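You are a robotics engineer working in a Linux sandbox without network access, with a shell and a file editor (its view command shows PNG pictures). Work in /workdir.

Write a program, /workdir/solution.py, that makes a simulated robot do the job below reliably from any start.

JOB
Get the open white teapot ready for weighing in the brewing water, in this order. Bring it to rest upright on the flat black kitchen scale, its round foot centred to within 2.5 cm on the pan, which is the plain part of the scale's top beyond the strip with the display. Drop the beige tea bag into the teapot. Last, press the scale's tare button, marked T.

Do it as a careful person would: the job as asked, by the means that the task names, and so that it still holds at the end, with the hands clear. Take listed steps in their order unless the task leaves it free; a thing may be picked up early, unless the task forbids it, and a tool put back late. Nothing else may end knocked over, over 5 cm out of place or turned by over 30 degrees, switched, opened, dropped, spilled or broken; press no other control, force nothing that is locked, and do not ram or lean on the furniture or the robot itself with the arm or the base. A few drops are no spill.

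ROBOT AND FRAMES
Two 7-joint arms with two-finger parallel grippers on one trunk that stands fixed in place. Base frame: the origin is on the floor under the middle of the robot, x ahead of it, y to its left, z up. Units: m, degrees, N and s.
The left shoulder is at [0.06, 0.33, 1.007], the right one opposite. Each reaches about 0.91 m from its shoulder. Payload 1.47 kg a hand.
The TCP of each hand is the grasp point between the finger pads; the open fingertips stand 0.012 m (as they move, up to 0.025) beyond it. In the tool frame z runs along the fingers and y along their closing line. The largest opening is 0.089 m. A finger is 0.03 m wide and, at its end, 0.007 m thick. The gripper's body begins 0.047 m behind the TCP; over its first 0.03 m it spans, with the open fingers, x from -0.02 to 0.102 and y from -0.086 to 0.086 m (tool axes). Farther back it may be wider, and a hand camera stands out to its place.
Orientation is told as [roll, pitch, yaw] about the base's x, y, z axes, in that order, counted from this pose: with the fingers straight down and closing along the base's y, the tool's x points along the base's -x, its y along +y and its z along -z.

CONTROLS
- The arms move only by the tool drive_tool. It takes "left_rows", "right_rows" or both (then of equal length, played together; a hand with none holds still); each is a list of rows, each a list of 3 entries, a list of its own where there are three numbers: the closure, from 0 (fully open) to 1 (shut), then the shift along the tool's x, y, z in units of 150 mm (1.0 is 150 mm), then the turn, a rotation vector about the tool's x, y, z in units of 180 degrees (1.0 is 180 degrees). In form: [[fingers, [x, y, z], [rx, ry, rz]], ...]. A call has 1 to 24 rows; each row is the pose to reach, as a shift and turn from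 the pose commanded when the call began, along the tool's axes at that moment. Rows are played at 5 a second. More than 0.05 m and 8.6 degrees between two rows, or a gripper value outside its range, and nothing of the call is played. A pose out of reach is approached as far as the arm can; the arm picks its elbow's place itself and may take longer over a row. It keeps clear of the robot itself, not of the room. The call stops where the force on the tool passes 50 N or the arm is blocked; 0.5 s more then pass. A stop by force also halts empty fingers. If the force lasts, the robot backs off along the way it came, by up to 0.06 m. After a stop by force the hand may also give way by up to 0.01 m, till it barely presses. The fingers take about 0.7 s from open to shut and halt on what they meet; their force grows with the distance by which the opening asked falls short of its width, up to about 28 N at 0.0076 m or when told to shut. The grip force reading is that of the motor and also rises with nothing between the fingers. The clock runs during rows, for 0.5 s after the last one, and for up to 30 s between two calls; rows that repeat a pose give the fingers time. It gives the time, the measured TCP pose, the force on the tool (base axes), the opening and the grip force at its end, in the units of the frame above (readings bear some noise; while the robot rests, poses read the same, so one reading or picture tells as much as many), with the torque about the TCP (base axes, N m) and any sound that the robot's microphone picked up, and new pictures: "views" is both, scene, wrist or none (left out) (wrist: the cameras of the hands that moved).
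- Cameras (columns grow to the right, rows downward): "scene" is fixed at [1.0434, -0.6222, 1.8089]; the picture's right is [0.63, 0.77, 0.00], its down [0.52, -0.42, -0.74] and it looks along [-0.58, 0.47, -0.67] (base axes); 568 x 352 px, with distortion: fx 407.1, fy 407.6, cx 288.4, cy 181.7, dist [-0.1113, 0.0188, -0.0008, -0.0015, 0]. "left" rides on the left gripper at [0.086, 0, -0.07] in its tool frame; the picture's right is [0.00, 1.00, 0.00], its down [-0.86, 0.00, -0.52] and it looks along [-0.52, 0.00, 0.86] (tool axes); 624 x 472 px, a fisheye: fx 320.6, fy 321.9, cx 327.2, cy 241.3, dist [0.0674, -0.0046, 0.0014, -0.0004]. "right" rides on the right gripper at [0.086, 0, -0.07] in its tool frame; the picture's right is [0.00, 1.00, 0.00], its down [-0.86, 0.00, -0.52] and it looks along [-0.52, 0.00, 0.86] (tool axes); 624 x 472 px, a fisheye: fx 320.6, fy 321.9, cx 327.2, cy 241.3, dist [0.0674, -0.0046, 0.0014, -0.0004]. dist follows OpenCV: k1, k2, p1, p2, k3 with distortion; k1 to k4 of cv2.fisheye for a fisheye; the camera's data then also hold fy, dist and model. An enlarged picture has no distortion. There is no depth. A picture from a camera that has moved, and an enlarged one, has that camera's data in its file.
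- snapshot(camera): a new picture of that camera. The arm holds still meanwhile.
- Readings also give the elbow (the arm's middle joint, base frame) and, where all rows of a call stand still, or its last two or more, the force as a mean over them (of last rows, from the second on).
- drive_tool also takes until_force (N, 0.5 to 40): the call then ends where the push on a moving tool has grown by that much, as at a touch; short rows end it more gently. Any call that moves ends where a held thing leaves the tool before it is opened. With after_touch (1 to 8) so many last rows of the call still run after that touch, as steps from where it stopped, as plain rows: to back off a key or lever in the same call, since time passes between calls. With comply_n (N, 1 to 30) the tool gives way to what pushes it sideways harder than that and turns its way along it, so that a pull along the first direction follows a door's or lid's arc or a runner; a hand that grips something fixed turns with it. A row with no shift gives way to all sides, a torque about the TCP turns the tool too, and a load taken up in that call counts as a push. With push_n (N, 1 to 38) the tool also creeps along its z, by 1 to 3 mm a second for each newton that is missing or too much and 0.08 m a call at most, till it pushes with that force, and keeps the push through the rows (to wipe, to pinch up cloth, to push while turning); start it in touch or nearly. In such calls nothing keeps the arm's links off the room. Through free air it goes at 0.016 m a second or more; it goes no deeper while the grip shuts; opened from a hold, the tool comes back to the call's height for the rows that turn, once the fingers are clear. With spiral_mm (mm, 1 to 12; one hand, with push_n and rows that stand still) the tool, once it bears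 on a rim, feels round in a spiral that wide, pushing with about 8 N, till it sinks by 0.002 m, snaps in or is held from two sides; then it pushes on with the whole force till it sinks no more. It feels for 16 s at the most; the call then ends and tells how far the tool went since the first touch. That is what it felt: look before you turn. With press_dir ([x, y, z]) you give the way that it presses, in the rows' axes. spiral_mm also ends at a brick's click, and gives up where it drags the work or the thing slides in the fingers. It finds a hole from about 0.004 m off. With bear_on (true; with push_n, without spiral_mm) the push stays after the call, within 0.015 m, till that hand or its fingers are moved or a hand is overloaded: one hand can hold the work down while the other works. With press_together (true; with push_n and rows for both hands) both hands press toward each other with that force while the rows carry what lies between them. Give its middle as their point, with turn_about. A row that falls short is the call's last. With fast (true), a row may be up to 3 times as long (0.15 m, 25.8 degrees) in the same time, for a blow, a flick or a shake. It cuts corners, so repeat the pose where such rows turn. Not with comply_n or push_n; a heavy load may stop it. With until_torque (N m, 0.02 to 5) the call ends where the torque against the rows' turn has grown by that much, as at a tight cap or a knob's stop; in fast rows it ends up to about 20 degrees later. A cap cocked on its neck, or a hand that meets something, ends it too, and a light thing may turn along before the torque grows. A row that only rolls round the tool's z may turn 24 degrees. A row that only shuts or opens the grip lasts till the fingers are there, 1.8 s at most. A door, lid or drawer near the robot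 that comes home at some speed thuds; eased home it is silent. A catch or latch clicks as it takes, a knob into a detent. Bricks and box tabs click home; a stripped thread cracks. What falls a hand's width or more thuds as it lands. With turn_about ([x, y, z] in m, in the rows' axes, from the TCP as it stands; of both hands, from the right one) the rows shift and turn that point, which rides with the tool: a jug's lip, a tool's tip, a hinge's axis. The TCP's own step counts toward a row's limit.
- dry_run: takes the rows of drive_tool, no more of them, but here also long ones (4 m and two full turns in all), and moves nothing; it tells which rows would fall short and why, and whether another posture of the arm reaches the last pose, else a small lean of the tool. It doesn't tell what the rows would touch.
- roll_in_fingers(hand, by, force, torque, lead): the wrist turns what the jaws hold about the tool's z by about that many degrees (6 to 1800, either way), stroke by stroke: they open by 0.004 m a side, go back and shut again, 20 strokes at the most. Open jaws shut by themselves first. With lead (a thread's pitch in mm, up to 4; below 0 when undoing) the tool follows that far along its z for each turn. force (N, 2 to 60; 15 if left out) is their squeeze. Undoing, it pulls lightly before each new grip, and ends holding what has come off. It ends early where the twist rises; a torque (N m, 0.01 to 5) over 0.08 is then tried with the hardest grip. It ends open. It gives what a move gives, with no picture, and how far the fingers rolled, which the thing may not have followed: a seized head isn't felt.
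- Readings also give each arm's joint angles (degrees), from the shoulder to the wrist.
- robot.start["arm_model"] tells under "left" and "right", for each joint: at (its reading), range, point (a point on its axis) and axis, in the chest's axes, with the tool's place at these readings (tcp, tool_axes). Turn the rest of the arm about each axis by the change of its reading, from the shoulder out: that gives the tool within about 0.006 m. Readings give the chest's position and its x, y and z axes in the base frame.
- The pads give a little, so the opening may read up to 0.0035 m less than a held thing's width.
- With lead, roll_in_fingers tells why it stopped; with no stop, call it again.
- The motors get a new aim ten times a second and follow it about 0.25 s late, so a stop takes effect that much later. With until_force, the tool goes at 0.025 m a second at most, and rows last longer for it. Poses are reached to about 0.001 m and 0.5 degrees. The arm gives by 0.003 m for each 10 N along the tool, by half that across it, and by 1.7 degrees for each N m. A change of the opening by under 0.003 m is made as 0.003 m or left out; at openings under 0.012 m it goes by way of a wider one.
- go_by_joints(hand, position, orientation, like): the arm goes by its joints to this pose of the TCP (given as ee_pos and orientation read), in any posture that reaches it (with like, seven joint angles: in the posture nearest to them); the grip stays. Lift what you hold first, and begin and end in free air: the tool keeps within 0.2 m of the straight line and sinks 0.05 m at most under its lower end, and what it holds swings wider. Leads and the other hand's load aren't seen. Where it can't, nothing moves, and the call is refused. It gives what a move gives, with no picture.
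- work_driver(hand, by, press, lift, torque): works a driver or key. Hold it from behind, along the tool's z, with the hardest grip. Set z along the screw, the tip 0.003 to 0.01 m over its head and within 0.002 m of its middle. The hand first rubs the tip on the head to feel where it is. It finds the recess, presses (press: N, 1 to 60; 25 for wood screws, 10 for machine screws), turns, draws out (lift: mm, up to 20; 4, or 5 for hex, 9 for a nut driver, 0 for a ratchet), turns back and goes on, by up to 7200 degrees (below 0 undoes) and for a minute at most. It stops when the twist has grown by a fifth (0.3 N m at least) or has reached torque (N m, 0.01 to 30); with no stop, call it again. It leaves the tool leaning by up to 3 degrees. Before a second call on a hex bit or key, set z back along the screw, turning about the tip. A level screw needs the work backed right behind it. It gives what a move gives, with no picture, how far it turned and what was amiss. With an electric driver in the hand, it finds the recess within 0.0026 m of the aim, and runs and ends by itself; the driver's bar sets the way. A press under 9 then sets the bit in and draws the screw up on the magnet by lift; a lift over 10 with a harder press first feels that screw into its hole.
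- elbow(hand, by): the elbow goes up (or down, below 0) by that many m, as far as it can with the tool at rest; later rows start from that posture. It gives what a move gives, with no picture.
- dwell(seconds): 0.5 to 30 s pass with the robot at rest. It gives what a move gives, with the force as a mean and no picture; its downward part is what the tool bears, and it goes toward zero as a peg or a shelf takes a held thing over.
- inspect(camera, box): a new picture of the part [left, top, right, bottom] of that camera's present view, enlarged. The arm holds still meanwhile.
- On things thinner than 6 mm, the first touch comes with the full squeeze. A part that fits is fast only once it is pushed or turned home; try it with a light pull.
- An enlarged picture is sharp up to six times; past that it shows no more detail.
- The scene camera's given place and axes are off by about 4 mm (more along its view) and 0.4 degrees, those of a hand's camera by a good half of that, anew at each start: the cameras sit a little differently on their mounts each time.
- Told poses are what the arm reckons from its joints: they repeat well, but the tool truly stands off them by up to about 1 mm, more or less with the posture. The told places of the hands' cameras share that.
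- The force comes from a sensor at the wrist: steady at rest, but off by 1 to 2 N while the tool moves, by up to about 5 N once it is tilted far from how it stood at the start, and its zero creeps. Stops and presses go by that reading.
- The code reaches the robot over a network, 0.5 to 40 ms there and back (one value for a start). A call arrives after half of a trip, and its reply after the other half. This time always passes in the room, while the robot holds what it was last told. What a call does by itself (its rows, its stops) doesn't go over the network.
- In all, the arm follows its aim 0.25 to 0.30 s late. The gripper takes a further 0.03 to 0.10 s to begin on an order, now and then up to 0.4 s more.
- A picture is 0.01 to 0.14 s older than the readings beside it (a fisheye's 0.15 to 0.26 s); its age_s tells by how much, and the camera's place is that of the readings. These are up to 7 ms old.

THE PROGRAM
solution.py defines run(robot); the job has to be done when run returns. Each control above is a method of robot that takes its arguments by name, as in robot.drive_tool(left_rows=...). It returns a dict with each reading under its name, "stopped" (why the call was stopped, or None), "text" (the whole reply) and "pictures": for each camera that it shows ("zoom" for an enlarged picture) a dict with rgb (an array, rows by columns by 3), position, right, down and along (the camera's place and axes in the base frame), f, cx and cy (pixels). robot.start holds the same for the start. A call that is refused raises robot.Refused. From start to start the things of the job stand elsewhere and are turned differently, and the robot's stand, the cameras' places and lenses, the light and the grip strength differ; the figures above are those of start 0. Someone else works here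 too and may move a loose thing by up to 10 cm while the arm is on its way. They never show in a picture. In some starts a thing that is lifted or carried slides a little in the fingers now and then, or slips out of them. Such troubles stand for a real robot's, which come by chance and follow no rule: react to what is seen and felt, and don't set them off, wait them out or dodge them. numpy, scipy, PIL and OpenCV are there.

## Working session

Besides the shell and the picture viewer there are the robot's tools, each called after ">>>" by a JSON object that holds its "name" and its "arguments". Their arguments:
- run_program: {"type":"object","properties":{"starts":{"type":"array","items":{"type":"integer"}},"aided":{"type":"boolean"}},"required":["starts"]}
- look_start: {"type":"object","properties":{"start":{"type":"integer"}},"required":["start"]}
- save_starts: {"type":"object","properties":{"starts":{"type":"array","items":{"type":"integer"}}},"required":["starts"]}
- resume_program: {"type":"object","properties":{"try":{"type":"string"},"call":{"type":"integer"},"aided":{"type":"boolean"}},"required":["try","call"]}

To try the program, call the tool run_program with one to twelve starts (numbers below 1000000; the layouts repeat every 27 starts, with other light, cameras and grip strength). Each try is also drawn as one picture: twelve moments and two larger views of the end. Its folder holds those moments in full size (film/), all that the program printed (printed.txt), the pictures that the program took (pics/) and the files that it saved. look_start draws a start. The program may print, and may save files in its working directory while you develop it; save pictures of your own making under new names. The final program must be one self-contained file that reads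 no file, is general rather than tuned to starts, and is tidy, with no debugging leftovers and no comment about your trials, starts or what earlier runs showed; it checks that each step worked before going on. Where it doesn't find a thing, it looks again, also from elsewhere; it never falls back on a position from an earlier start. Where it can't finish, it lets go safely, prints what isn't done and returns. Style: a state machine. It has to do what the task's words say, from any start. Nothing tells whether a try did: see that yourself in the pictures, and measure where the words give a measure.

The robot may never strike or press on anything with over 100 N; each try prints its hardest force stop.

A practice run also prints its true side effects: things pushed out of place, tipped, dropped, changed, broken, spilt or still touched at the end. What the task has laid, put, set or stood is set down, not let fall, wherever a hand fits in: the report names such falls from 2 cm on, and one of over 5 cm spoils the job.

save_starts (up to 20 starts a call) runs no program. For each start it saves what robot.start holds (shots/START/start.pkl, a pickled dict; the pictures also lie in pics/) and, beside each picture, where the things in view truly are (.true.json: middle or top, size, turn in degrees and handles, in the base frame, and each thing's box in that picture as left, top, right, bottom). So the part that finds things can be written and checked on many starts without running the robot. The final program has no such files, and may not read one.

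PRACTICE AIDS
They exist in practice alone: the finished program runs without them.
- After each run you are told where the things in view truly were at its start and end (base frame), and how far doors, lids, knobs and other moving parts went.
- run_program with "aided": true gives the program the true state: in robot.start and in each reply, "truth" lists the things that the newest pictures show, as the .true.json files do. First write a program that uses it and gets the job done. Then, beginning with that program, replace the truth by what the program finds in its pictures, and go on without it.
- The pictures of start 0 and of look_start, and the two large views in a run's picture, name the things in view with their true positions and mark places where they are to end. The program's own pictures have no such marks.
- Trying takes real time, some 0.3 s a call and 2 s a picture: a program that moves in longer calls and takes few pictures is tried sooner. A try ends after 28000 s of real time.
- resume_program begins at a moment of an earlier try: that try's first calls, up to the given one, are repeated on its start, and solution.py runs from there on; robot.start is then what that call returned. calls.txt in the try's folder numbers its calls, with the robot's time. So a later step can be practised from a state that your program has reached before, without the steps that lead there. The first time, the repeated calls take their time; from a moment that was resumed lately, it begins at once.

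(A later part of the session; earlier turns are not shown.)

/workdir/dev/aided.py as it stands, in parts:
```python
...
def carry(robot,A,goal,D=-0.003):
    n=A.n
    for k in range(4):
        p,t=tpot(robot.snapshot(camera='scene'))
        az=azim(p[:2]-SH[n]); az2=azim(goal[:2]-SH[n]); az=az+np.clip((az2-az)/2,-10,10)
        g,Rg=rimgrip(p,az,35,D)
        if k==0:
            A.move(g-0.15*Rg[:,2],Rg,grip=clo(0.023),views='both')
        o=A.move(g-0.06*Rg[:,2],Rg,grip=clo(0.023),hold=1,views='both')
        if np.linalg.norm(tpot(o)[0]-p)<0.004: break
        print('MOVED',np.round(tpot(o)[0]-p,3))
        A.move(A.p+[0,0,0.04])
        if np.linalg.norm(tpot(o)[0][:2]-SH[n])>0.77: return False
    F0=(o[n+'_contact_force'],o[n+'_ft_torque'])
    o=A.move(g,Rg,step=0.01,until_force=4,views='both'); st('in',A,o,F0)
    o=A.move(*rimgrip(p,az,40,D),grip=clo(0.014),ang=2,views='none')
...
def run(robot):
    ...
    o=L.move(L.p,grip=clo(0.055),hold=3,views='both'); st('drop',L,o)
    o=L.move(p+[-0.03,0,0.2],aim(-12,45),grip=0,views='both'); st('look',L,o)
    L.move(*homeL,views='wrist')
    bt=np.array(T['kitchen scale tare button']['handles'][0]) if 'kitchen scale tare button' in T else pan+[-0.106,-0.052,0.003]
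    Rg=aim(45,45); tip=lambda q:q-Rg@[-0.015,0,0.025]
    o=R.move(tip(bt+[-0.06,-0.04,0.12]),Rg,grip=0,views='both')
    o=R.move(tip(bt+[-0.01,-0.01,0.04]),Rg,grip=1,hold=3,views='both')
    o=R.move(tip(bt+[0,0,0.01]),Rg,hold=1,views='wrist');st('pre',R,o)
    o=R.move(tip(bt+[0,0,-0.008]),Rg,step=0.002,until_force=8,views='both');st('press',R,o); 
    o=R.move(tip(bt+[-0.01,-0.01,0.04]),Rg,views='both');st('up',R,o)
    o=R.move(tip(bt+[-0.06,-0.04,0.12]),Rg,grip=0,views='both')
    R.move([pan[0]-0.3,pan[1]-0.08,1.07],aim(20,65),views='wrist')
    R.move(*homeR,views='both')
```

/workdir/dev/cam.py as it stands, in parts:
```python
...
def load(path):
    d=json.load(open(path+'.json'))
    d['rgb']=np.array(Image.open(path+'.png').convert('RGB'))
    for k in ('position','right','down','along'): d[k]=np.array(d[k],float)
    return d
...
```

```bash
cd /workdir && cat dev/cam.py && cat dev/kin.py && cat mont.py && ls runs && ls runs/013_start0 runs/013_start0/pics
```

```text
import numpy as np, cv2, json
from PIL import Image
def load(path):
    d=json.load(open(path+'.json'))
    d['rgb']=np.array(Image.open(path+'.png').convert('RGB'))
    for k in ('position','right','down','along'): d[k]=np.array(d[k],float)
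    return d
def project(c,P):
    P=np.asarray(P,float); q=(P-c['position'])@np.array([c['right'],c['down'],c['along']]).T
    x,y,z=q[...,0],q[...,1],q[...,2]
    m=c.get('model'); 
    if m=='fisheye':
        r=np.hypot(x,y)+1e-12; t=np.arctan2(r,z); k=c['dist']; t2=t*t
        s=t*(1+t2*(k[0]+t2*(k[1]+t2*(k[2]+t2*k[3]))))/r; u,v=x*s,y*s
    else:
        u,v=x/z,y/z
        if m=='radial':
            k1,k2,p1,p2,k3=c['dist']; r2=u*u+v*v; s=1+r2*(k1+r2*(k2+r2*k3))
            u,v=u*s+2*p1*u*v+p2*(r2+2*u*u), v*s+p1*(r2+2*v*v)+2*p2*u*v
    return np.stack([c['f']*u+c['cx'],c.get('fy',c['f'])*v+c['cy']],-1)
def rays(c,px):
    px=np.asarray(px,float); sh=px.shape[:-1]; px=px.reshape(-1,1,2)
    K=np.array([[c['f'],0,c['cx']],[0,c.get('fy',c['f']),c['cy']],[0,0,1]])
    m=c.get('model')
    if m=='fisheye': n=cv2.fisheye.undistortPoints(px,K,np.array(c['dist'],float))
    else: n=cv2.undistortPoints(px,K,np.array(c['dist'],float) if m=='radial' else None)
    n=n.reshape(-1,2); d=n[:,:1]*c['right']+n[:,1:]*c['down']+c['along']
    return (d/np.linalg.norm(d,axis=1,keepdims=True)).reshape(*sh,3)
def onplane(c,px,val,ax=2):
    d=rays(c,px); t=(val-c['position'][ax])/d[...,ax]
    return c['position']+d*t[...,None]
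def plane_view(c,origin,u,v,nu,nv,res):
    a,b=np.meshgrid(np.arange(nu)*res,np.arange(nv)*res)
    P=np.array(origin)+a[...,None]*np.array(u)+b[...,None]*np.array(v)
    m=project(c,P).astype(np.float32)
    return cv2.remap(c['rgb'],m[...,0],m[...,1],cv2.INTER_CUBIC)
def grid(im,res,step=0.01,lab=None):
    im=im.copy(); k=step/res
    for i in range(int(im.shape[1]/k)+1):
        x=int(round(i*k)); ov=im[:,x:x+1].astype(float); im[:,x:x+1]=(ov*0.6+np.array([255,0,0] if i%5==0 else [0,0,255])*0.4)
    for i in range(int(im.shape[0]/k)+1):
        x=int(round(i*k)); ov=im[x:x+1].astype(float); im[x:x+1]=(ov*0.6+np.array([255,0,0] if i%5==0 else [0,0,255])*0.4)
    return im
import numpy as np,pickle
from scipy.spatial.transform import Rotation as Rot
from scipy.optimize import least_squares
def fk(m,q,chest=np.array([0,0,1.007]),pts=False):
    R=np.eye(3);t=np.zeros(3);P=[]
    for i in range(7):
        a=np.array(m['axis'][i]);p=np.array(m['point'][i])
        P.append(R@p+t+chest)
        Ri=Rot.from_rotvec(a/np.linalg.norm(a)*np.radians(q[i]-m['at'][i])).as_matrix()
        t=R@(p-Ri@p)+t;R=R@Ri
    out=R@np.array(m['tcp'])+t+chest,R@np.array(m['tool_axes']).T
    return out+(np.array(P),) if pts else out
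def aim(az,tilt):
    a,t=np.radians([az,tilt]);z=np.array([np.sin(t)*np.cos(a),np.sin(t)*np.sin(a),-np.cos(t)]);x=np.array([np.cos(t)*np.cos(a),np.cos(t)*np.sin(a),np.sin(t)])
    return np.array([x,np.cross(z,x),z]).T
def ik(m,p,R,q0):
    lo,hi=np.array(m['range']).T
    def f(q):
        a,b=fk(m,q); return np.r_[(a-p)*1000,Rot.from_matrix(R@b.T).as_rotvec()*200,(q-q0)*0.002]
    r=least_squares(f,np.clip(q0,lo+1,hi-1),bounds=(lo,hi)); return r.x,np.linalg.norm(r.fun[:6])
import sys
from PIL import Image, ImageDraw
def mont(files,out,cols=3,scale=1.0):
    ims=[Image.open(f).convert('RGB') for f in files]
    ims=[im.resize((int(im.width*scale),int(im.height*scale)),Image.LANCZOS) for im in ims]
    w=max(i.width for i in ims);h=max(i.height for i in ims)
    rows=(len(ims)+cols-1)//cols
    M=Image.new('RGB',(w*cols,h*rows))
    for i,im in enumerate(ims):
        ImageDraw.Draw(im).text((3,3),'/'.join(files[i].split('/')[-3:]).replace('/pics',''),fill=(255,255,0))
        M.paste(im,((i%cols)*w,(i//cols)*h))
    M.save(out)
if __name__=='__main__':
    mont(sys.argv[4:],sys.argv[1],int(sys.argv[2]),float(sys.argv[3]))
003_start22
004_start22
005_start22
006_start22
007_start13
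008_start13
009_start22
010_start22
011_start22
012_start1
013_start0
013_start1
013_start2
013_start3
runs/013_start0:
calls.txt
film
film.png
pics
printed.txt
solution.py

runs/013_start0/pics:
000_left.json
000_left.png
000_right.json
000_right.png
000_scene.json
000_scene.png
004_left.json
004_left.png
005_right.json
005_right.png
006_scene.json
006_scene.png
007_right.json
007_right.png
008_scene.json
008_scene.png
009_left.json
009_left.png
009_scene.json
009_scene.png
010_left.json
010_left.png
010_scene.json
010_scene.png
011_left.json
011_left.png
011_scene.json
011_scene.png
013_left.json
013_left.png
013_scene.json
013_scene.png
014_left.json
014_left.png
014_scene.json
014_scene.png
015_left.json
015_left.png
015_scene.json
015_scene.png
017_left.json
017_left.png
017_scene.json
017_scene.png
018_right.json
018_right.png
019_left.json
019_left.png
019_scene.json
019_scene.png
021_left.json
021_left.png
021_scene.json
021_scene.png
022_left.json
022_left.png
022_scene.json
022_scene.png
023_left.json
023_left.png
024_scene.json
024_scene.png
025_left.json
025_left.png
025_scene.json
025_scene.png
026_scene.json
026_scene.png
027_left.json
027_left.png
027_scene.json
027_scene.png
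028_left.json
028_left.png
028_scene.json
028_scene.png
029_left.json
029_left.png
029_scene.json
029_scene.png
030_left.json
030_left.png
032_left.json
032_left.png
032_scene.json
032_scene.png
033_left.json
033_left.png
033_scene.json
033_scene.png
034_scene.json
034_scene.png
036_left.json
036_left.png
036_scene.json
036_scene.png
037_left.json
037_left.png
037_scene.json
037_scene.png
038_left.json
038_left.png
038_scene.json
038_scene.png
039_left.json
039_left.png
039_scene.json
039_scene.png
040_left.json
040_left.png
041_right.json
041_right.png
041_scene.json
041_scene.png
042_right.json
042_right.png
042_scene.json
042_scene.png
043_right.json
043_right.png
044_right.json
044_right.png
044_scene.json
044_scene.png
045_right.json
045_right.png
045_scene.json
045_scene.png
046_right.json
046_right.png
046_scene.json
046_scene.png
047_right.json
047_right.png
048_right.json
048_right.png
048_scene.json
048_scene.png
```

```bash
cd /workdir && python mont.py /tmp/m.png 3 0.8 runs/013_start0/pics/{004_left,005_right,006_scene,007_right,009_left,010_left,022_left,023_left,025_left}.png && cat runs/013_start0/pics/004_left.json && cat runs/013_start0/printed.txt | cut -c1-260 | head -50; ls shots/0 shots/0/pics; cat shots/0/pics/*scene.true.json | head -c 3000
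```

```text
{"position": [0.498, 0.2402, 1.3087], "right": [-0.0874, -0.9962, 0.0037], "down": [-0.9316, 0.0803, -0.3544], "along": [0.3528, -0.0344, -0.9351], "f": 320.6, "cx": 327.2, "cy": 241.3, "fy": 321.9, "dist": [0.0674, -0.0046, 0.0014, -0.0004], "model": "fisheye", "age_s": 0.236}right J t 3.0 [0.4996, -0.1496, 1.1997] [0.3, 52.0, -169.8] [22.1, -32.6, 2.7, 132.6, -20.9, 30.7, 28.1] None
left J t 6.2 [0.5004, 0.2399, 1.2] [0.3, 51.9, 175.2] [-17.5, -42.6, 23.9, 136.2, 25.3, 32.6, -11.5] None
in t16.5 dp[0 0 0] F[-0.1 -0.2 -0.5] T[ 0.01 -0.03  0.01] w0.0228 g0.0 pot[0.719, -0.074, 0.969] -180.0 0 bag[0.7, 0.32, 0.915] 
shut t19.4 dp[-1  0  0] F[-1.6  0.2 -0.4] T[-0.06 -0.12  0.04] w0.006 g28.1 pot[0.715, -0.073, 0.971] -179.0 2 bag[0.7, 0.32, 0.915] 
lift t21.1 dp[0 0 0] F[-0.2  0.2 -6.8] T[-0.13 -0.21  0.  ] w0.006 g27.2 pot[0.717, -0.073, 0.986] -179.0 1 bag[0.7, 0.32, 0.915] 
mid t22.7 dp[0 0 0] F[-0.4 -0.2 -6.4] T[-0.1  -0.19  0.04] w0.006 g27.9 pot[0.732, -0.022, 0.986] -179.0 1 bag[0.7, 0.32, 0.915] 
over t26.3 dp[-1  1  0] F[-0.6  0.  -6.5] T[-0.12 -0.24  0.02] w0.006 g27.9 pot[0.779, 0.131, 1.003] -179.0 1 bag[0.7, 0.32, 0.915] 
down t28.7 dp[0 0 0] F[-0.6 -0.2 -3.1] T[-0.08 -0.19  0.04] w0.006 g27.6 pot[0.779, 0.131, 0.988] -179.0 1 bag[0.7, 0.32, 0.915] ['stopped in row 9 (left hand): the force on the tool changed ']
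open t31.9 dp[-1  0  0] F[-0.3 -0.1 -0.1] T[ 0.01 -0.02  0.03] w0.02 g0.1 pot[0.779, 0.131, 0.987] -179.0 0 bag[0.7, 0.32, 0.915] 
out t33.8 dp[-1  0  0] F[-0.2 -0.3 -0.3] T[ 0.03 -0.02  0.03] w0.02 g0.1 pot[0.779, 0.131, 0.987] -179.0 0 bag[0.7, 0.32, 0.915] 
check t38.3 dp[-1  1  0] F[-0.2 -0.8 -0.3] T[ 0.08 -0.06  0.09] w0.0888 g0.1 pot[0.779, 0.131, 0.987] -179.0 0 bag[0.7, 0.32, 0.915] 
touch t45.2 dp[0 0 0] F[-0.5 -0.2  1.2] T[0.04 0.02 0.03] w0.0656 g0.5 pot[0.779, 0.131, 0.987] -179.0 0 bag[0.7, 0.32, 0.915] ['stopped in row 10 (left hand): the force on the tool changed']
shut t47.7 dp[0 0 1] F[ 0.1 -0.4  2.2] T[ 0.05 -0.02  0.01] w0.034 g1.0 pot[0.779, 0.131, 0.987] -179.0 0 bag[0.701, 0.32, 0.915] 
lift t49.0 dp[0 1 0] F[-0.1 -0.3  0.4] T[0.02 0.01 0.01] w0.0336 g0.2 pot[0.779, 0.131, 0.987] -179.0 0 bag[0.681, 0.32, 0.958] 
above t52.5 dp[-1  1  1] F[-0.4  0.1  0.7] T[0.01 0.   0.02] w0.0336 g0.3 pot[0.779, 0.131, 0.987] -179.0 0 bag[0.776, 0.131, 1.084] 
low t54.0 dp[-1  1  1] F[0.  0.  0.2] T[0.02 0.02 0.01] w0.0336 g0.0 pot[0.779, 0.131, 0.987] -179.0 0 bag[0.776, 0.13, 1.041] 
drop t55.6 dp[-1  1  1] F[-0.5 -0.1  0.3] T[ 0.02 -0.01  0.02] w0.0548 g0.0 pot[0.779, 0.131, 0.987] -179.0 0 bag[0.775, 0.131, 0.941] 
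look t56.6 dp[-1  1  1] F[-0.2  0.3  0.8] T[-0.03  0.05 -0.03] w0.0888 g0.1 pot[0.779, 0.131, 0.987] -179.0 0 bag[0.775, 0.131, 0.941] 
pre t65.8 dp[1 0 2] F[0.  0.1 0.1] T[-0.02  0.02 -0.05] w0.0 g22.2 pot[0.779, 0.131, 0.987] -179.0 0 
press t68.3 dp[0 0 0] F[-1.2 -0.3  3.6] T[-0.02  0.04 -0.05] w0.0 g21.7 pot[0.779, 0.131, 0.987] -179.0 0 ['heard: click']
up t69.3 dp[ 0 -1 -4] F[-0.1  0.3 -0.5] T[-0.01 -0.02 -0.07] w0.0 g22.3 pot[0.779, 0.131, 0.987] -179.0 0 
shots/0:
pics
start.pkl

shots/0/pics:
000_left.json
000_left.png
000_left.true.json
000_right.json
000_right.png
000_right.true.json
000_scene.json
000_scene.png
000_scene.true.json
{"time_s": 0.0, "things": [{"name": "teapot", "centre": [0.719, -0.074, 0.969], "size": [0.253, 0.14, 0.119], "yaw": -180.0, "tilt": 0, "foot_top_z": [0.91, 1.029], "handles": [[0.598, -0.074, 0.978]], "box": [339, 235, 422, 304]}, {"name": "kitchen scale pan", "top": [0.778, 0.13, 0.928], "size": [0.146, 0.14], "yaw": -92.0}, {"name": "tea bag", "centre": [0.7, 0.32, 0.915], "corners": [[0.669, 0.331, 0.917], [0.683, 0.292, 0.917], [0.731, 0.31, 0.917], [0.717, 0.348, 0.917]], "top_z": 0.919, "box": [442, 203, 463, 219]}, {"name": "kitchen scale tare button", "centre": [0.672, 0.078, 0.929], "handles": [[0.672, 0.078, 0.931]], "moves": "slides", "axis": [0.0, 0.0, -1.0], "now": -0.0, "shut_open": [0.0, 0.002], "box": [394, 239, 400, 244]}]}
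```

View /tmp/m.png

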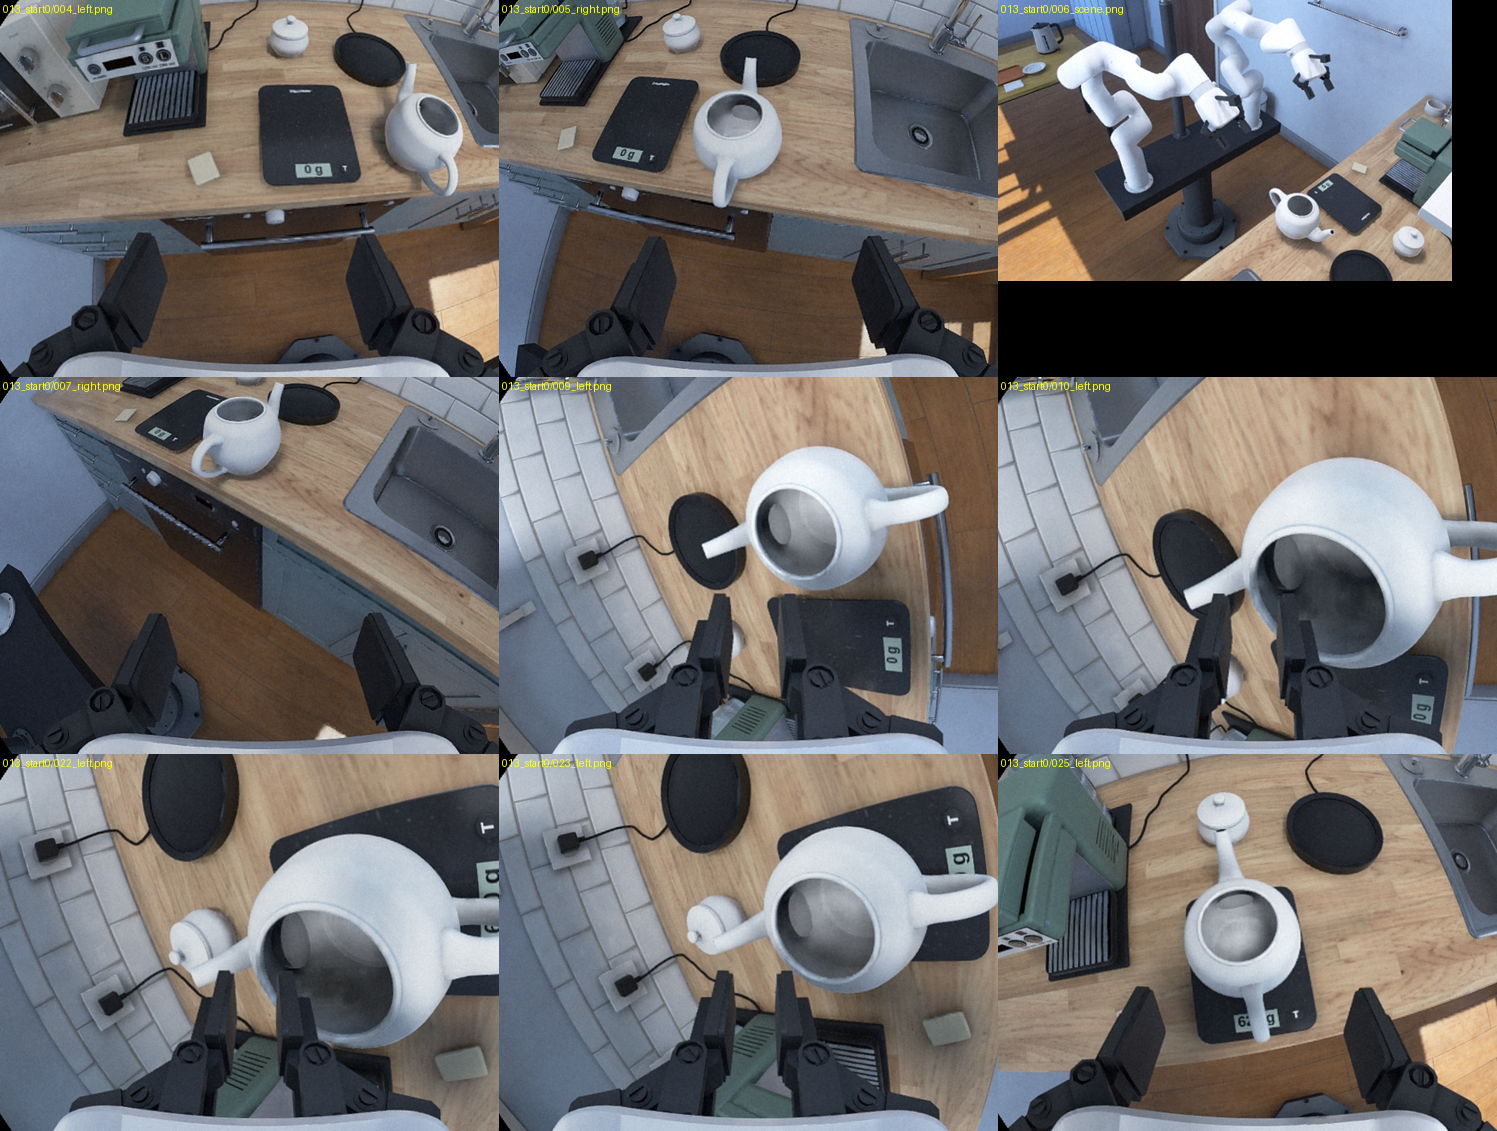

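```bash
cd /workdir && cat > dev/logwrap.py <<'EOF'
import pickle, builtins, io
class Log:
    def __init__(s,robot):
        s._r=robot; s.start=robot.start; s.Refused=robot.Refused; s._n=0; s._log={}
    def __getattr__(s,name):
        f=getattr(s._r,name)
        def g(**kw):
            s._n+=1
            o=f(**kw)
            s._log[s._n]=dict(call=name,**{k:v for k,v in o.items() if k!='pictures'})
            return o
        return g
_run=run
def run(robot):
    L=Log(robot); buf=io.StringIO(); pr=builtins.print; keep=[]
    def p2(*a,**k):
        s=' '.join(str(x) for x in a); buf.write(s+'\n')
        if any(w in s for w in ('LOST','MOVED','SHORT','left the','rip','thud','slid','NOT DONE','!!')): keep.append(s[:200])
    globals()['print']=p2
    try: _run(L)
    finally:
        pickle.dump(L._log,open('log.pkl','wb')); open('full.txt','w').write(buf.getvalue()); pr('\n'.join(keep[:8]))
EOF
sed -e "s/tip(bt+\[0,0,-0.008\])/tip(bt+[0,0,-0.014])/" -e "s/views='both'/views='wrist'/g" dev/aided.py > dev/aided2.py
cat dev/lib0.py dev/aided2.py dev/logwrap.py > solution.py; cat runs/013_start0/calls.txt | head -12
```

```text
1 3.0 s go_by_joints
2 6.2 s go_by_joints
3 6.2 s snapshot
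4 6.2 s snapshot
5 6.3 s snapshot
6 8.2 s drive_tool
7 8.2 s snapshot
8 11.9 s drive_tool
9 13.4 s drive_tool
10 16.5 s drive_tool
11 17.6 s drive_tool
12 19.4 s drive_tool
```

>>> {"name": "run_program", "arguments": {"starts": [4,5,6,7,8,9,10,11], "aided": true}}

```text
start 4: the program ran to its end; ended at 104 s after 68 calls; force stops 0; side effects: none; picture: runs/014_start4/film.png
truly, at the start (base frame, m): teapot middle [0.668, -0.191, 0.969], turned -180.0 degrees; kitchen scale pan top [0.728, 0.129, 0.928], turned -92.0 degrees; tea bag middle [0.65, 0.32, 0.915]; kitchen scale tare button middle [0.622, 0.078, 0.929], slid to -0.0 (shut 0.0, open 0.002); large cup button middle [0.738, 0.344, 1.09], slid to -0.0 (shut 0.0, open 0.002)
truly, at the end (base frame, m): teapot middle [0.73, 0.131, 0.987], turned -176.0 degrees; kitchen scale tare button middle [0.622, 0.078, 0.929], slid to -0.0 (shut 0.0, open 0.002); large cup button middle [0.738, 0.344, 1.09], slid to -0.0 (shut 0.0, open 0.002); small cup button middle [0.738, 0.37, 1.09], slid to -0.0 (shut 0.0, open 0.002); coffee machine lid middle [0.792, 0.4, 1.145], turned to -0.0 degrees (shut 0.0, open 100.0); power button middle [0.738, 0.452, 1.09], slid to -0.0 (shut 0.0, open 0.002); kitchen scale middle [0.71, 0.13, 0.919], turned -92.0 degrees; drip tray middle [0.804, 0.4, 0.936], turned -90.0 degrees; dishwasher program dial middle [0.591, 0.194, 0.777], turned to 0.0 degrees (shut 0.0, open 240.0)
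truly, parts that move: kitchen scale tare button slides from 0 (shut) to 2 (open) mm: -0 at the start, -0 to 0.8 on the way, -0 at the end; large cup button slides from 0 (shut) to 2 (open) mm: -0 at the start, -0 to -0 on the way, -0 at the end; small cup button slides from 0 (shut) to 2 (open) mm: -0 at the start, -0 to -0 on the way, -0 at the end; power button slides from 0 (shut) to 2 (open) mm: -0 at the start, -0 to -0 on the way, -0 at the end; coffee machine lid turns from 0 (shut) to 100 (open) degrees: -0 at the start, -0 to -0 on the way, -0 at the end; dishwasher program dial turns from 0 (shut) to 240 (open) degrees: 0 at the start, 0 to 0 on the way, 0 at the end; microwave power dial turns from 0 (shut) to 180 (open) degrees: 180 at the start, 180 to 180 on the way, 180 at the end; microwave timer dial turns from 0 (shut) to 300 (open) degrees: 0 at the start, 0 to 0 on the way, 0 at the end
MOVED [ 0.069 -0.015  0.   ]

start 5: the program ran to its end; ended at 76 s after 47 calls; force stops 0; side effects: none; picture: runs/014_start5/film.png
truly, at the start (base frame, m): teapot middle [0.674, -0.016, 0.969], turned -180.0 degrees; kitchen scale pan top [0.728, 0.18, 0.928], turned -92.0 degrees; tea bag middle [0.65, 0.37, 0.915]; kitchen scale tare button middle [0.622, 0.128, 0.929], slid to -0.0 (shut 0.0, open 0.002)
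truly, at the end (base frame, m): teapot middle [0.73, 0.181, 0.987], turned -179.0 degrees; kitchen scale tare button middle [0.622, 0.128, 0.929], slid to -0.0 (shut 0.0, open 0.002); large cup button middle [0.738, 0.394, 1.09], slid to -0.0 (shut 0.0, open 0.002); small cup button middle [0.738, 0.42, 1.09], slid to -0.0 (shut 0.0, open 0.002); kitchen scale middle [0.71, 0.18, 0.919], turned -92.0 degrees; coffee machine lid middle [0.792, 0.45, 1.145], turned to -0.0 degrees (shut 0.0, open 100.0); power button middle [0.738, 0.502, 1.09], slid to -0.0 (shut 0.0, open 0.002); dishwasher program dial middle [0.591, 0.244, 0.777], turned to 0.0 degrees (shut 0.0, open 240.0)
truly, parts that move: kitchen scale tare button slides from 0 (shut) to 2 (open) mm: -0 at the start, -0 to 1.2 on the way, -0 at the end; large cup button slides from 0 (shut) to 2 (open) mm: -0 at the start, -0 to -0 on the way, -0 at the end; small cup button slides from 0 (shut) to 2 (open) mm: -0 at the start, -0 to -0 on the way, -0 at the end; coffee machine lid turns from 0 (shut) to 100 (open) degrees: -0 at the start, -0 to -0 on the way, -0 at the end; power button slides from 0 (shut) to 2 (open) mm: -0 at the start, -0 to -0 on the way, -0 at the end; dishwasher program dial turns from 0 (shut) to 240 (open) degrees: 0 at the start, 0 to 0 on the way, 0 at the end; microwave power dial turns from 0 (shut) to 180 (open) degrees: 180 at the start, 180 to 180 on the way, 180 at the end; microwave timer dial turns from 0 (shut) to 300 (open) degrees: 0 at the start, 0 to 0 on the way, 0 at the end

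start 6: the program ran to its end; ended at 74 s after 47 calls; force stops 0; side effects: none; picture: runs/014_start6/film.png
truly, at the start (base frame, m): teapot middle [0.62, -0.045, 0.969], turned -180.0 degrees; kitchen scale pan top [0.678, 0.179, 0.928], turned -92.0 degrees; tea bag middle [0.6, 0.37, 0.915]; kitchen scale tare button middle [0.572, 0.128, 0.929], slid to -0.0 (shut 0.0, open 0.002); large cup button middle [0.688, 0.394, 1.09], slid to -0.0 (shut 0.0, open 0.002)
truly, at the end (base frame, m): teapot middle [0.685, 0.178, 0.987], turned 179.0 degrees; tea bag middle [0.688, 0.177, 0.941]; kitchen scale tare button middle [0.572, 0.128, 0.929], slid to -0.0 (shut 0.0, open 0.002); large cup button middle [0.688, 0.394, 1.09], slid to -0.0 (shut 0.0, open 0.002); small cup button middle [0.688, 0.42, 1.09], slid to -0.0 (shut 0.0, open 0.002); coffee machine lid middle [0.742, 0.45, 1.145], turned to -0.0 degrees (shut 0.0, open 100.0); kitchen scale middle [0.66, 0.18, 0.919], turned -92.0 degrees; power button middle [0.688, 0.502, 1.09], slid to -0.0 (shut 0.0, open 0.002); drip tray middle [0.754, 0.45, 0.936], turned -90.0 degrees; dishwasher program dial middle [0.541, 0.244, 0.777], turned to 0.0 degrees (shut 0.0, open 240.0); pod coffee machine middle [0.862, 0.45, 1.029], turned -90.0 degrees
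truly, parts that move: kitchen scale tare button slides from 0 (shut) to 2 (open) mm: -0 at the start, -0 to 1.5 on the way, -0 at the end; large cup button slides from 0 (shut) to 2 (open) mm: -0 at the start, -0 to -0 on the way, -0 at the end; small cup button slides from 0 (shut) to 2 (open) mm: -0 at the start, -0 to -0 on the way, -0 at the end; coffee machine lid turns from 0 (shut) to 100 (open) degrees: -0 at the start, -0 to -0 on the way, -0 at the end; power button slides from 0 (shut) to 2 (open) mm: -0 at the start, -0 to -0 on the way, -0 at the end; dishwasher program dial turns from 0 (shut) to 240 (open) degrees: 0 at the start, 0 to 0 on the way, 0 at the end; microwave power dial turns from 0 (shut) to 180 (open) degrees: 180 at the start, 180 to 180 on the way, 180 at the end; microwave timer dial turns from 0 (shut) to 300 (open) degrees: 0 at the start, 0 to 0 on the way, 0 at the end

start 7: the program ran to its end; ended at 105 s after 68 calls; force stops 0; side effects: none; picture: runs/014_start7/film.png
truly, at the start (base frame, m): teapot middle [0.669, -0.175, 0.969], turned -180.0 degrees; kitchen scale pan top [0.728, 0.179, 0.928], turned -92.0 degrees; tea bag middle [0.65, 0.37, 0.915]; kitchen scale tare button middle [0.622, 0.128, 0.929], slid to -0.0 (shut 0.0, open 0.002)
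truly, at the end (base frame, m): teapot middle [0.73, 0.18, 0.987], turned 178.0 degrees; kitchen scale tare button middle [0.622, 0.128, 0.929], slid to -0.0 (shut 0.0, open 0.002); large cup button middle [0.738, 0.394, 1.09], slid to -0.0 (shut 0.0, open 0.002); small cup button middle [0.738, 0.42, 1.09], slid to -0.0 (shut 0.0, open 0.002); kitchen scale middle [0.71, 0.18, 0.919], turned -92.0 degrees; coffee machine lid middle [0.792, 0.45, 1.145], turned to -0.0 degrees (shut 0.0, open 100.0); power button middle [0.738, 0.502, 1.09], slid to -0.0 (shut 0.0, open 0.002); dishwasher program dial middle [0.591, 0.244, 0.777], turned to 0.0 degrees (shut 0.0, open 240.0)
truly, parts that move: kitchen scale tare button slides from 0 (shut) to 2 (open) mm: -0 at the start, -0 to 1.5 on the way, -0 at the end; large cup button slides from 0 (shut) to 2 (open) mm: -0 at the start, -0 to -0 on the way, -0 at the end; small cup button slides from 0 (shut) to 2 (open) mm: -0 at the start, -0 to -0 on the way, -0 at the end; coffee machine lid turns from 0 (shut) to 100 (open) degrees: -0 at the start, -0 to -0 on the way, -0 at the end; power button slides from 0 (shut) to 2 (open) mm: -0 at the start, -0 to -0 on the way, -0 at the end; dishwasher program dial turns from 0 (shut) to 240 (open) degrees: 0 at the start, 0 to 0 on the way, 0 at the end; microwave power dial turns from 0 (shut) to 180 (open) degrees: 180 at the start, 180 to 180 on the way, 180 at the end; microwave timer dial turns from 0 (shut) to 300 (open) degrees: 0 at the start, 0 to 0 on the way, 0 at the end
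MOVED [0.049 0.049 0.   ]

start 8: the program ran to its end; ended at 77 s after 47 calls; force stops 0; side effects: none; picture: runs/014_start8/film.png
truly, at the start (base frame, m): teapot middle [0.673, -0.05, 0.969], turned -180.0 degrees; kitchen scale pan top [0.728, 0.129, 0.928], turned -92.0 degrees; tea bag middle [0.65, 0.32, 0.915]; kitchen scale tare button middle [0.622, 0.078, 0.929], slid to -0.0 (shut 0.0, open 0.002); large cup button middle [0.738, 0.344, 1.09], slid to -0.0 (shut 0.0, open 0.002)
truly, at the end (base frame, m): teapot middle [0.733, 0.129, 0.987], turned -180.0 degrees; kitchen scale tare button middle [0.622, 0.078, 0.929], slid to -0.0 (shut 0.0, open 0.002); large cup button middle [0.738, 0.344, 1.09], slid to -0.0 (shut 0.0, open 0.002); small cup button middle [0.738, 0.37, 1.09], slid to -0.0 (shut 0.0, open 0.002); coffee machine lid middle [0.792, 0.4, 1.145], turned to -0.0 degrees (shut 0.0, open 100.0); power button middle [0.738, 0.452, 1.09], slid to -0.0 (shut 0.0, open 0.002); kitchen scale middle [0.71, 0.13, 0.919], turned -92.0 degrees; drip tray middle [0.804, 0.4, 0.936], turned -90.0 degrees; dishwasher program dial middle [0.591, 0.194, 0.777], turned to 0.0 degrees (shut 0.0, open 240.0)
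truly, parts that move: kitchen scale tare button slides from 0 (shut) to 2 (open) mm: -0 at the start, -0 to 1.6 on the way, -0 at the end; large cup button slides from 0 (shut) to 2 (open) mm: -0 at the start, -0 to -0 on the way, -0 at the end; small cup button slides from 0 (shut) to 2 (open) mm: -0 at the start, -0 to -0 on the way, -0 at the end; power button slides from 0 (shut) to 2 (open) mm: -0 at the start, -0 to -0 on the way, -0 at the end; coffee machine lid turns from 0 (shut) to 100 (open) degrees: -0 at the start, -0 to -0 on the way, -0 at the end; dishwasher program dial turns from 0 (shut) to 240 (open) degrees: 0 at the start, 0 to 0 on the way, 0 at the end; microwave power dial turns from 0 (shut) to 180 (open) degrees: 180 at the start, 180 to 180 on the way, 180 at the end; microwave timer dial turns from 0 (shut) to 300 (open) degrees: 0 at the start, 0 to 0 on the way, 0 at the end

start 9: the program ran to its end; ended at 74 s after 47 calls; force stops 0; side effects: none; picture: runs/014_start9/film.png
truly, at the start (base frame, m): teapot middle [0.625, -0.055, 0.969], turned -180.0 degrees; kitchen scale pan top [0.678, 0.129, 0.928], turned -92.0 degrees; tea bag middle [0.6, 0.32, 0.915]; kitchen scale tare button middle [0.572, 0.078, 0.929], slid to -0.0 (shut 0.0, open 0.002)
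truly, at the end (base frame, m): teapot middle [0.679, 0.131, 0.987], turned 180.0 degrees; kitchen scale tare button middle [0.572, 0.078, 0.929], slid to -0.0 (shut 0.0, open 0.002); large cup button middle [0.688, 0.344, 1.09], slid to -0.0 (shut 0.0, open 0.002); small cup button middle [0.688, 0.37, 1.09], slid to -0.0 (shut 0.0, open 0.002); coffee machine lid middle [0.742, 0.4, 1.145], turned to -0.0 degrees (shut 0.0, open 100.0); power button middle [0.688, 0.452, 1.09], slid to -0.0 (shut 0.0, open 0.002); kitchen scale middle [0.66, 0.13, 0.919], turned -92.0 degrees; drip tray middle [0.754, 0.4, 0.936], turned -90.0 degrees; pod coffee machine middle [0.862, 0.4, 1.029], turned -90.0 degrees; dishwasher program dial middle [0.541, 0.194, 0.777], turned to 0.0 degrees (shut 0.0, open 240.0)
truly, parts that move: kitchen scale tare button slides from 0 (shut) to 2 (open) mm: -0 at the start, -0 to 1.5 on the way, -0 at the end; large cup button slides from 0 (shut) to 2 (open) mm: -0 at the start, -0 to -0 on the way, -0 at the end; small cup button slides from 0 (shut) to 2 (open) mm: -0 at the start, -0 to -0 on the way, -0 at the end; coffee machine lid turns from 0 (shut) to 100 (open) degrees: -0 at the start, -0 to -0 on the way, -0 at the end; power button slides from 0 (shut) to 2 (open) mm: -0 at the start, -0 to -0 on the way, -0 at the end; dishwasher program dial turns from 0 (shut) to 240 (open) degrees: 0 at the start, 0 to 0 on the way, 0 at the end; microwave power dial turns from 0 (shut) to 180 (open) degrees: 180 at the start, 180 to 180 on the way, 180 at the end; microwave timer dial turns from 0 (shut) to 300 (open) degrees: 0 at the start, 0 to 0 on the way, 0 at the end

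start 10: the program ran to its end; ended at 75 s after 47 calls; force stops 0; side effects: none; picture: runs/014_start10/film.png
truly, at the start (base frame, m): teapot middle [0.671, -0.044, 0.969], turned -180.0 degrees; kitchen scale pan top [0.728, 0.18, 0.928], turned -92.0 degrees; tea bag middle [0.65, 0.37, 0.915]; kitchen scale tare button middle [0.622, 0.128, 0.929], slid to -0.0 (shut 0.0, open 0.002)
truly, at the end (base frame, m): teapot middle [0.731, 0.18, 0.987], turned 180.0 degrees; kitchen scale tare button middle [0.622, 0.128, 0.929], slid to -0.0 (shut 0.0, open 0.002); large cup button middle [0.738, 0.394, 1.09], slid to -0.0 (shut 0.0, open 0.002); small cup button middle [0.738, 0.42, 1.09], slid to -0.0 (shut 0.0, open 0.002); kitchen scale middle [0.71, 0.18, 0.919], turned -92.0 degrees; coffee machine lid middle [0.792, 0.45, 1.145], turned to -0.0 degrees (shut 0.0, open 100.0); power button middle [0.738, 0.502, 1.09], slid to -0.0 (shut 0.0, open 0.002); dishwasher program dial middle [0.591, 0.244, 0.777], turned to 0.0 degrees (shut 0.0, open 240.0)
truly, parts that move: kitchen scale tare button slides from 0 (shut) to 2 (open) mm: -0 at the start, -0 to 0.8 on the way, -0 at the end; large cup button slides from 0 (shut) to 2 (open) mm: -0 at the start, -0 to -0 on the way, -0 at the end; small cup button slides from 0 (shut) to 2 (open) mm: -0 at the start, -0 to -0 on the way, -0 at the end; coffee machine lid turns from 0 (shut) to 100 (open) degrees: -0 at the start, -0 to -0 on the way, -0 at the end; power button slides from 0 (shut) to 2 (open) mm: -0 at the start, -0 to -0 on the way, -0 at the end; dishwasher program dial turns from 0 (shut) to 240 (open) degrees: 0 at the start, 0 to 0 on the way, 0 at the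 end; microwave power dial turns from 0 (shut) to 180 (open) degrees: 180 at the start, 180 to 180 on the way, 180 at the end; microwave timer dial turns from 0 (shut) to 300 (open) degrees: 0 at the start, 0 to 0 on the way, 0 at the end

start 11: the program ran to its end; ended at 79 s after 47 calls; force stops 0; side effects: none; picture: runs/014_start11/film.png
truly, at the start (base frame, m): teapot middle [0.668, -0.023, 0.969], turned -180.0 degrees; kitchen scale pan top [0.728, 0.179, 0.928], turned -92.0 degrees; tea bag middle [0.65, 0.37, 0.915]; kitchen scale tare button middle [0.622, 0.128, 0.929], slid to -0.0 (shut 0.0, open 0.002)
truly, at the end (base frame, m): teapot middle [0.729, 0.179, 0.987], turned -180.0 degrees; kitchen scale tare button middle [0.622, 0.128, 0.929], slid to -0.0 (shut 0.0, open 0.002); large cup button middle [0.738, 0.394, 1.09], slid to -0.0 (shut 0.0, open 0.002); small cup button middle [0.738, 0.42, 1.09], slid to -0.0 (shut 0.0, open 0.002); kitchen scale middle [0.71, 0.18, 0.919], turned -92.0 degrees; coffee machine lid middle [0.792, 0.45, 1.145], turned to -0.0 degrees (shut 0.0, open 100.0); power button middle [0.738, 0.502, 1.09], slid to -0.0 (shut 0.0, open 0.002); dishwasher program dial middle [0.591, 0.244, 0.777], turned to 0.0 degrees (shut 0.0, open 240.0)
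truly, parts that move: kitchen scale tare button slides from 0 (shut) to 2 (open) mm: -0 at the start, -0 to 1.2 on the way, -0 at the end; large cup button slides from 0 (shut) to 2 (open) mm: -0 at the start, -0 to -0 on the way, -0 at the end; small cup button slides from 0 (shut) to 2 (open) mm: -0 at the start, -0 to -0 on the way, -0 at the end; coffee machine lid turns from 0 (shut) to 100 (open) degrees: -0 at the start, -0 to -0 on the way, -0 at the end; power button slides from 0 (shut) to 2 (open) mm: -0 at the start, -0 to -0 on the way, -0 at the end; dishwasher program dial turns from 0 (shut) to 240 (open) degrees: 0 at the start, 0 to 0 on the way, 0 at the end; microwave power dial turns from 0 (shut) to 180 (open) degrees: 180 at the start, 180 to 180 on the way, 180 at the end; microwave timer dial turns from 0 (shut) to 300 (open) degrees: 0 at the start, 0 to 0 on the way, 0 at the end
```

```bash
cd /workdir && for s in 4 5 6 7 8 9 10 11; do grep -h -E "^(press|up) " runs/014_start$s/full.txt | cut -c1-90,130-260; done; grep -E "^(in|shut|lift|mid|over|down|open)" runs/014_start6/full.txt | cut -c1-140; python - <<'EOF'
import pickle
L=pickle.load(open('/workdir/runs/014_start6/log.pkl','rb'))
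print(L[43]['text']); print([ (k,v['call']) for k,v in L.items()][:10]); print(L[43].keys())
EOF
python mont.py /tmp/m.png 4 0.62 runs/014_start{4,5,6,7,8,9,10,11}/pics/004_left.png runs/014_start{4,5,6,7,8,9,10,11}/pics/005_right.png
```

```text
press t97.6 dp[0 0 0] F[-0.5 -1.1  2.7] T[0.   0.07 0.04] w0.0 g16.8 pot[0.73, 0.131, 0.98eard: click', 'stopped in row 12 (right hand): the force on the tool change']
up t98.7 dp[ 0  0 -2] F[ 0.1 -0.1  0.1] T[0.01 0.09 0.05] w0.0 g18.8 pot[0.73, 0.131, 0.98
press t69.2 dp[0 0 0] F[0.3 0.7 2.2] T[0.01 0.   0.01] w0.0 g22.3 pot[0.73, 0.181, 0.987] rd: click', 'stopped in row 13 (right hand): the force on the tool change']
up t70.4 dp[ 1  0 -1] F[-0.1 -0.4  0.2] T[ 0.02 -0.01  0.01] w0.0 g23.4 pot[0.73, 0.181, 0 
press t68.1 dp[0 0 0] F[0.7 0.  1.8] T[0.03 0.04 0.07] w0.0 g22.1 pot[0.685, 0.178, 0.987]rd: click', 'stopped in row 11 (right hand): the force on the tool change']
up t69.0 dp[ 1  0 -1] F[ 0.7 -0.2 -0.5] T[0.07 0.03 0.09] w0.0 g22.2 pot[0.685, 0.178, 0.9
press t98.1 dp[0 0 0] F[-0.3  1.6  1.5] T[-0.12 -0.05 -0.12] w0.0 g14.5 pot[0.73, 0.18, 0.heard: click', 'stopped in row 13 (right hand): the force on the tool change']
up t99.0 dp[ 0 -1 -1] F[ 0.3  0.9 -0.7] T[-0.05 -0.02 -0.07] w0.0 g17.4 pot[0.73, 0.18, 0.
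press t70.3 dp[0 0 0] F[0.5 0.8 2.4] T[ 0.    0.08 -0.02] w0.0 g17.1 pot[0.733, 0.129, 0.9heard: click', 'stopped in row 12 (right hand): the force on the tool change']
up t71.5 dp[-1  0 -2] F[0.1 0.6 0.2] T[-0.03  0.07 -0.05] w0.0 g13.5 pot[0.733, 0.129, 0.9
press t67.3 dp[0 0 0] F[ 0.1 -0.1  2.6] T[0.01 0.02 0.  ] w0.0 g22.5 pot[0.679, 0.131, 0.9heard: click', 'stopped in row 12 (right hand): the force on the tool change']
up t68.4 dp[ 0  1 -1] F[ 0.4 -0.3  0.4] T[0.04 0.04 0.01] w0.0 g22.0 pot[0.679, 0.131, 0.9
press t68.5 dp[0 0 0] F[-0.4 -1.4  3. ] T[0.08 0.11 0.08] w0.0 g21.9 pot[0.731, 0.18, 0.98eard: click', 'stopped in row 13 (right hand): the force on the tool change']
up t69.5 dp[ 0 -1 -2] F[ 0.  -1.  -0.1] T[0.11 0.04 0.05] w0.0 g21.8 pot[0.731, 0.18, 0.98
press t72.6 dp[0 0 0] F[ 3.2 -0.5  0.6] T[0.18 0.25 0.3 ] w0.0 g22.4 pot[0.729, 0.179, 0.9heard: click', 'stopped in row 12 (right hand): the force on the tool change']
up t73.7 dp[ 0  0 -2] F[ 3.1 -0.4 -1.3] T[0.15 0.23 0.26] w0.0 g19.0 pot[0.729, 0.179, 0.9
in t17.1 dp[0 0 0] F[-0.3  0.4  0.5] T[-0.02 -0.01 -0.02] w0.0228 g0.1 pot[0.62, -0.045, 0.969] -180.0 0 bag[0.6, 0.37, 0.915] 
shut t19.9 dp[-1  1  0] F[-0.6  0.8  2.1] T[-0.09  0.06 -0.01] w0.006 g27.5 pot[0.617, -0.043, 0.97] 179.0 1 bag[0.6, 0.37, 0.915] 
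lift t21.7 dp[ 0  0 -1] F[ 0.3  0.  -6.2] T[-0.11 -0.12 -0.01] w0.006 g27.7 pot[0.619, -0.044, 0.984] 179.0 0 bag[0.6, 0.37, 0.915] 
mid t23.4 dp[0 0 0] F[ 0.4 -0.4 -5.6] T[-0.03 -0.04  0.03] w0.006 g27.8 pot[0.639, 0.025, 0.983] 179.0 0 bag[0.6, 0.37, 0.915] 
over t27.1 dp[0 0 0] F[ 0.2 -0.5 -5.7] T[-0.03 -0.04  0.04] w0.006 g27.9 pot[0.686, 0.178, 0.997] 179.0 0 bag[0.6, 0.37, 0.915] 
down t28.9 dp[0 0 0] F[ 0.5 -0.2 -2.7] T[ 0.01 -0.13 -0.02] w0.006 g28.2 pot[0.686, 0.177, 0.987] 179.0 0 bag[0.6, 0.37, 0.915] ['stopped in
open t31.6 dp[0 1 0] F[0.  0.2 0.4] T[ 0.01  0.04 -0.02] w0.0199 g0.2 pot[0.685, 0.178, 0.987] 179.0 0 bag[0.6, 0.37, 0.915] 
shut t47.5 dp[0 0 1] F[ 1.1 -1.4  2.2] T[0.07 0.04 0.07] w0.0336 g0.2 pot[0.685, 0.178, 0.987] 179.0 0 bag[0.601, 0.371, 0.915] 
lift t48.6 dp[-1  0  1] F[0.9 0.1 0.7] T[-0.03  0.17  0.02] w0.0336 g0.3 pot[0.685, 0.178, 0.987] 179.0 0 bag[0.58, 0.372, 0.959] 
t: 68.1
left_ee_pos: [0.5005, 0.2393, 1.2]
left_orientation: [0.2, 51.7, 175.3]
left_contact_force: [0.6, -1.0, 0.8]
left_ft_torque: [0.1, 0.14, 0.1]
left_gripper_width: 0.0888
left_grasp_force: 0.1
left_joint angles: [-32.5, -47.9, 33.3, 134.4, 42.1, 39.1, -23.1]
left_elbow: [-0.083, 0.2052, 1.2359]
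right_ee_pos: [0.5676, 0.1217, 0.9567]
right_orientation: [0.3, 45.1, -134.8]
right_contact_force: [0.7, 0.0, 1.8]
right_ft_torque: [0.03, 0.04, 0.07]
right_gripper_width: 0.0
right_grasp_force: 22.1
right_joint angles: [52.5, 21.4, -7.9, 111.4, 37.0, 2.9, -34.9]
right_elbow: [0.16, -0.2111, 1.261]
right joints allow a turn about the tool's z of: [230.0, -220.0]
chest position: [0.0002, 0.0, 1.0071]
chest axes: [[1.0, 0.0, 0.0], [0.0, 1.0, 0.0], [0.0, 0.0, 1.0]]
heard: click
stopped in row 11 (right hand): the force on the tool changed by as much as was asked; the commanded pose now lies on the row's line, as far along as the tool got
[(1, 'go_by_joints'), (2, 'go_by_joints'), (3, 'snapshot'), (4, 'snapshot'), (5, 'snapshot'), (6, 'drive_tool'), (7, 'snapshot'), (8, 'drive_tool'), (9, 'drive_tool'), (10, 'drive_tool')]
dict_keys(['call', 'stopped', 'text', 't', 'left_ee_pos', 'left_orientation', 'left_contact_force', 'left_ft_torque', 'left_gripper_width', 'left_grasp_force', 'left_joint angles', 'left_elbow', 'right_ee_pos', 'right_orientation', 'right_contact_force', 'right_ft_torque', 'right_gripper_width', 'right_grasp_force', 'right_joint angles', 'right_elbow', "right joints allow a turn about the tool's z of", 'chest position', 'chest axes', 'heard', 'stopped in row 11 (right hand)', 'truth'])
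```

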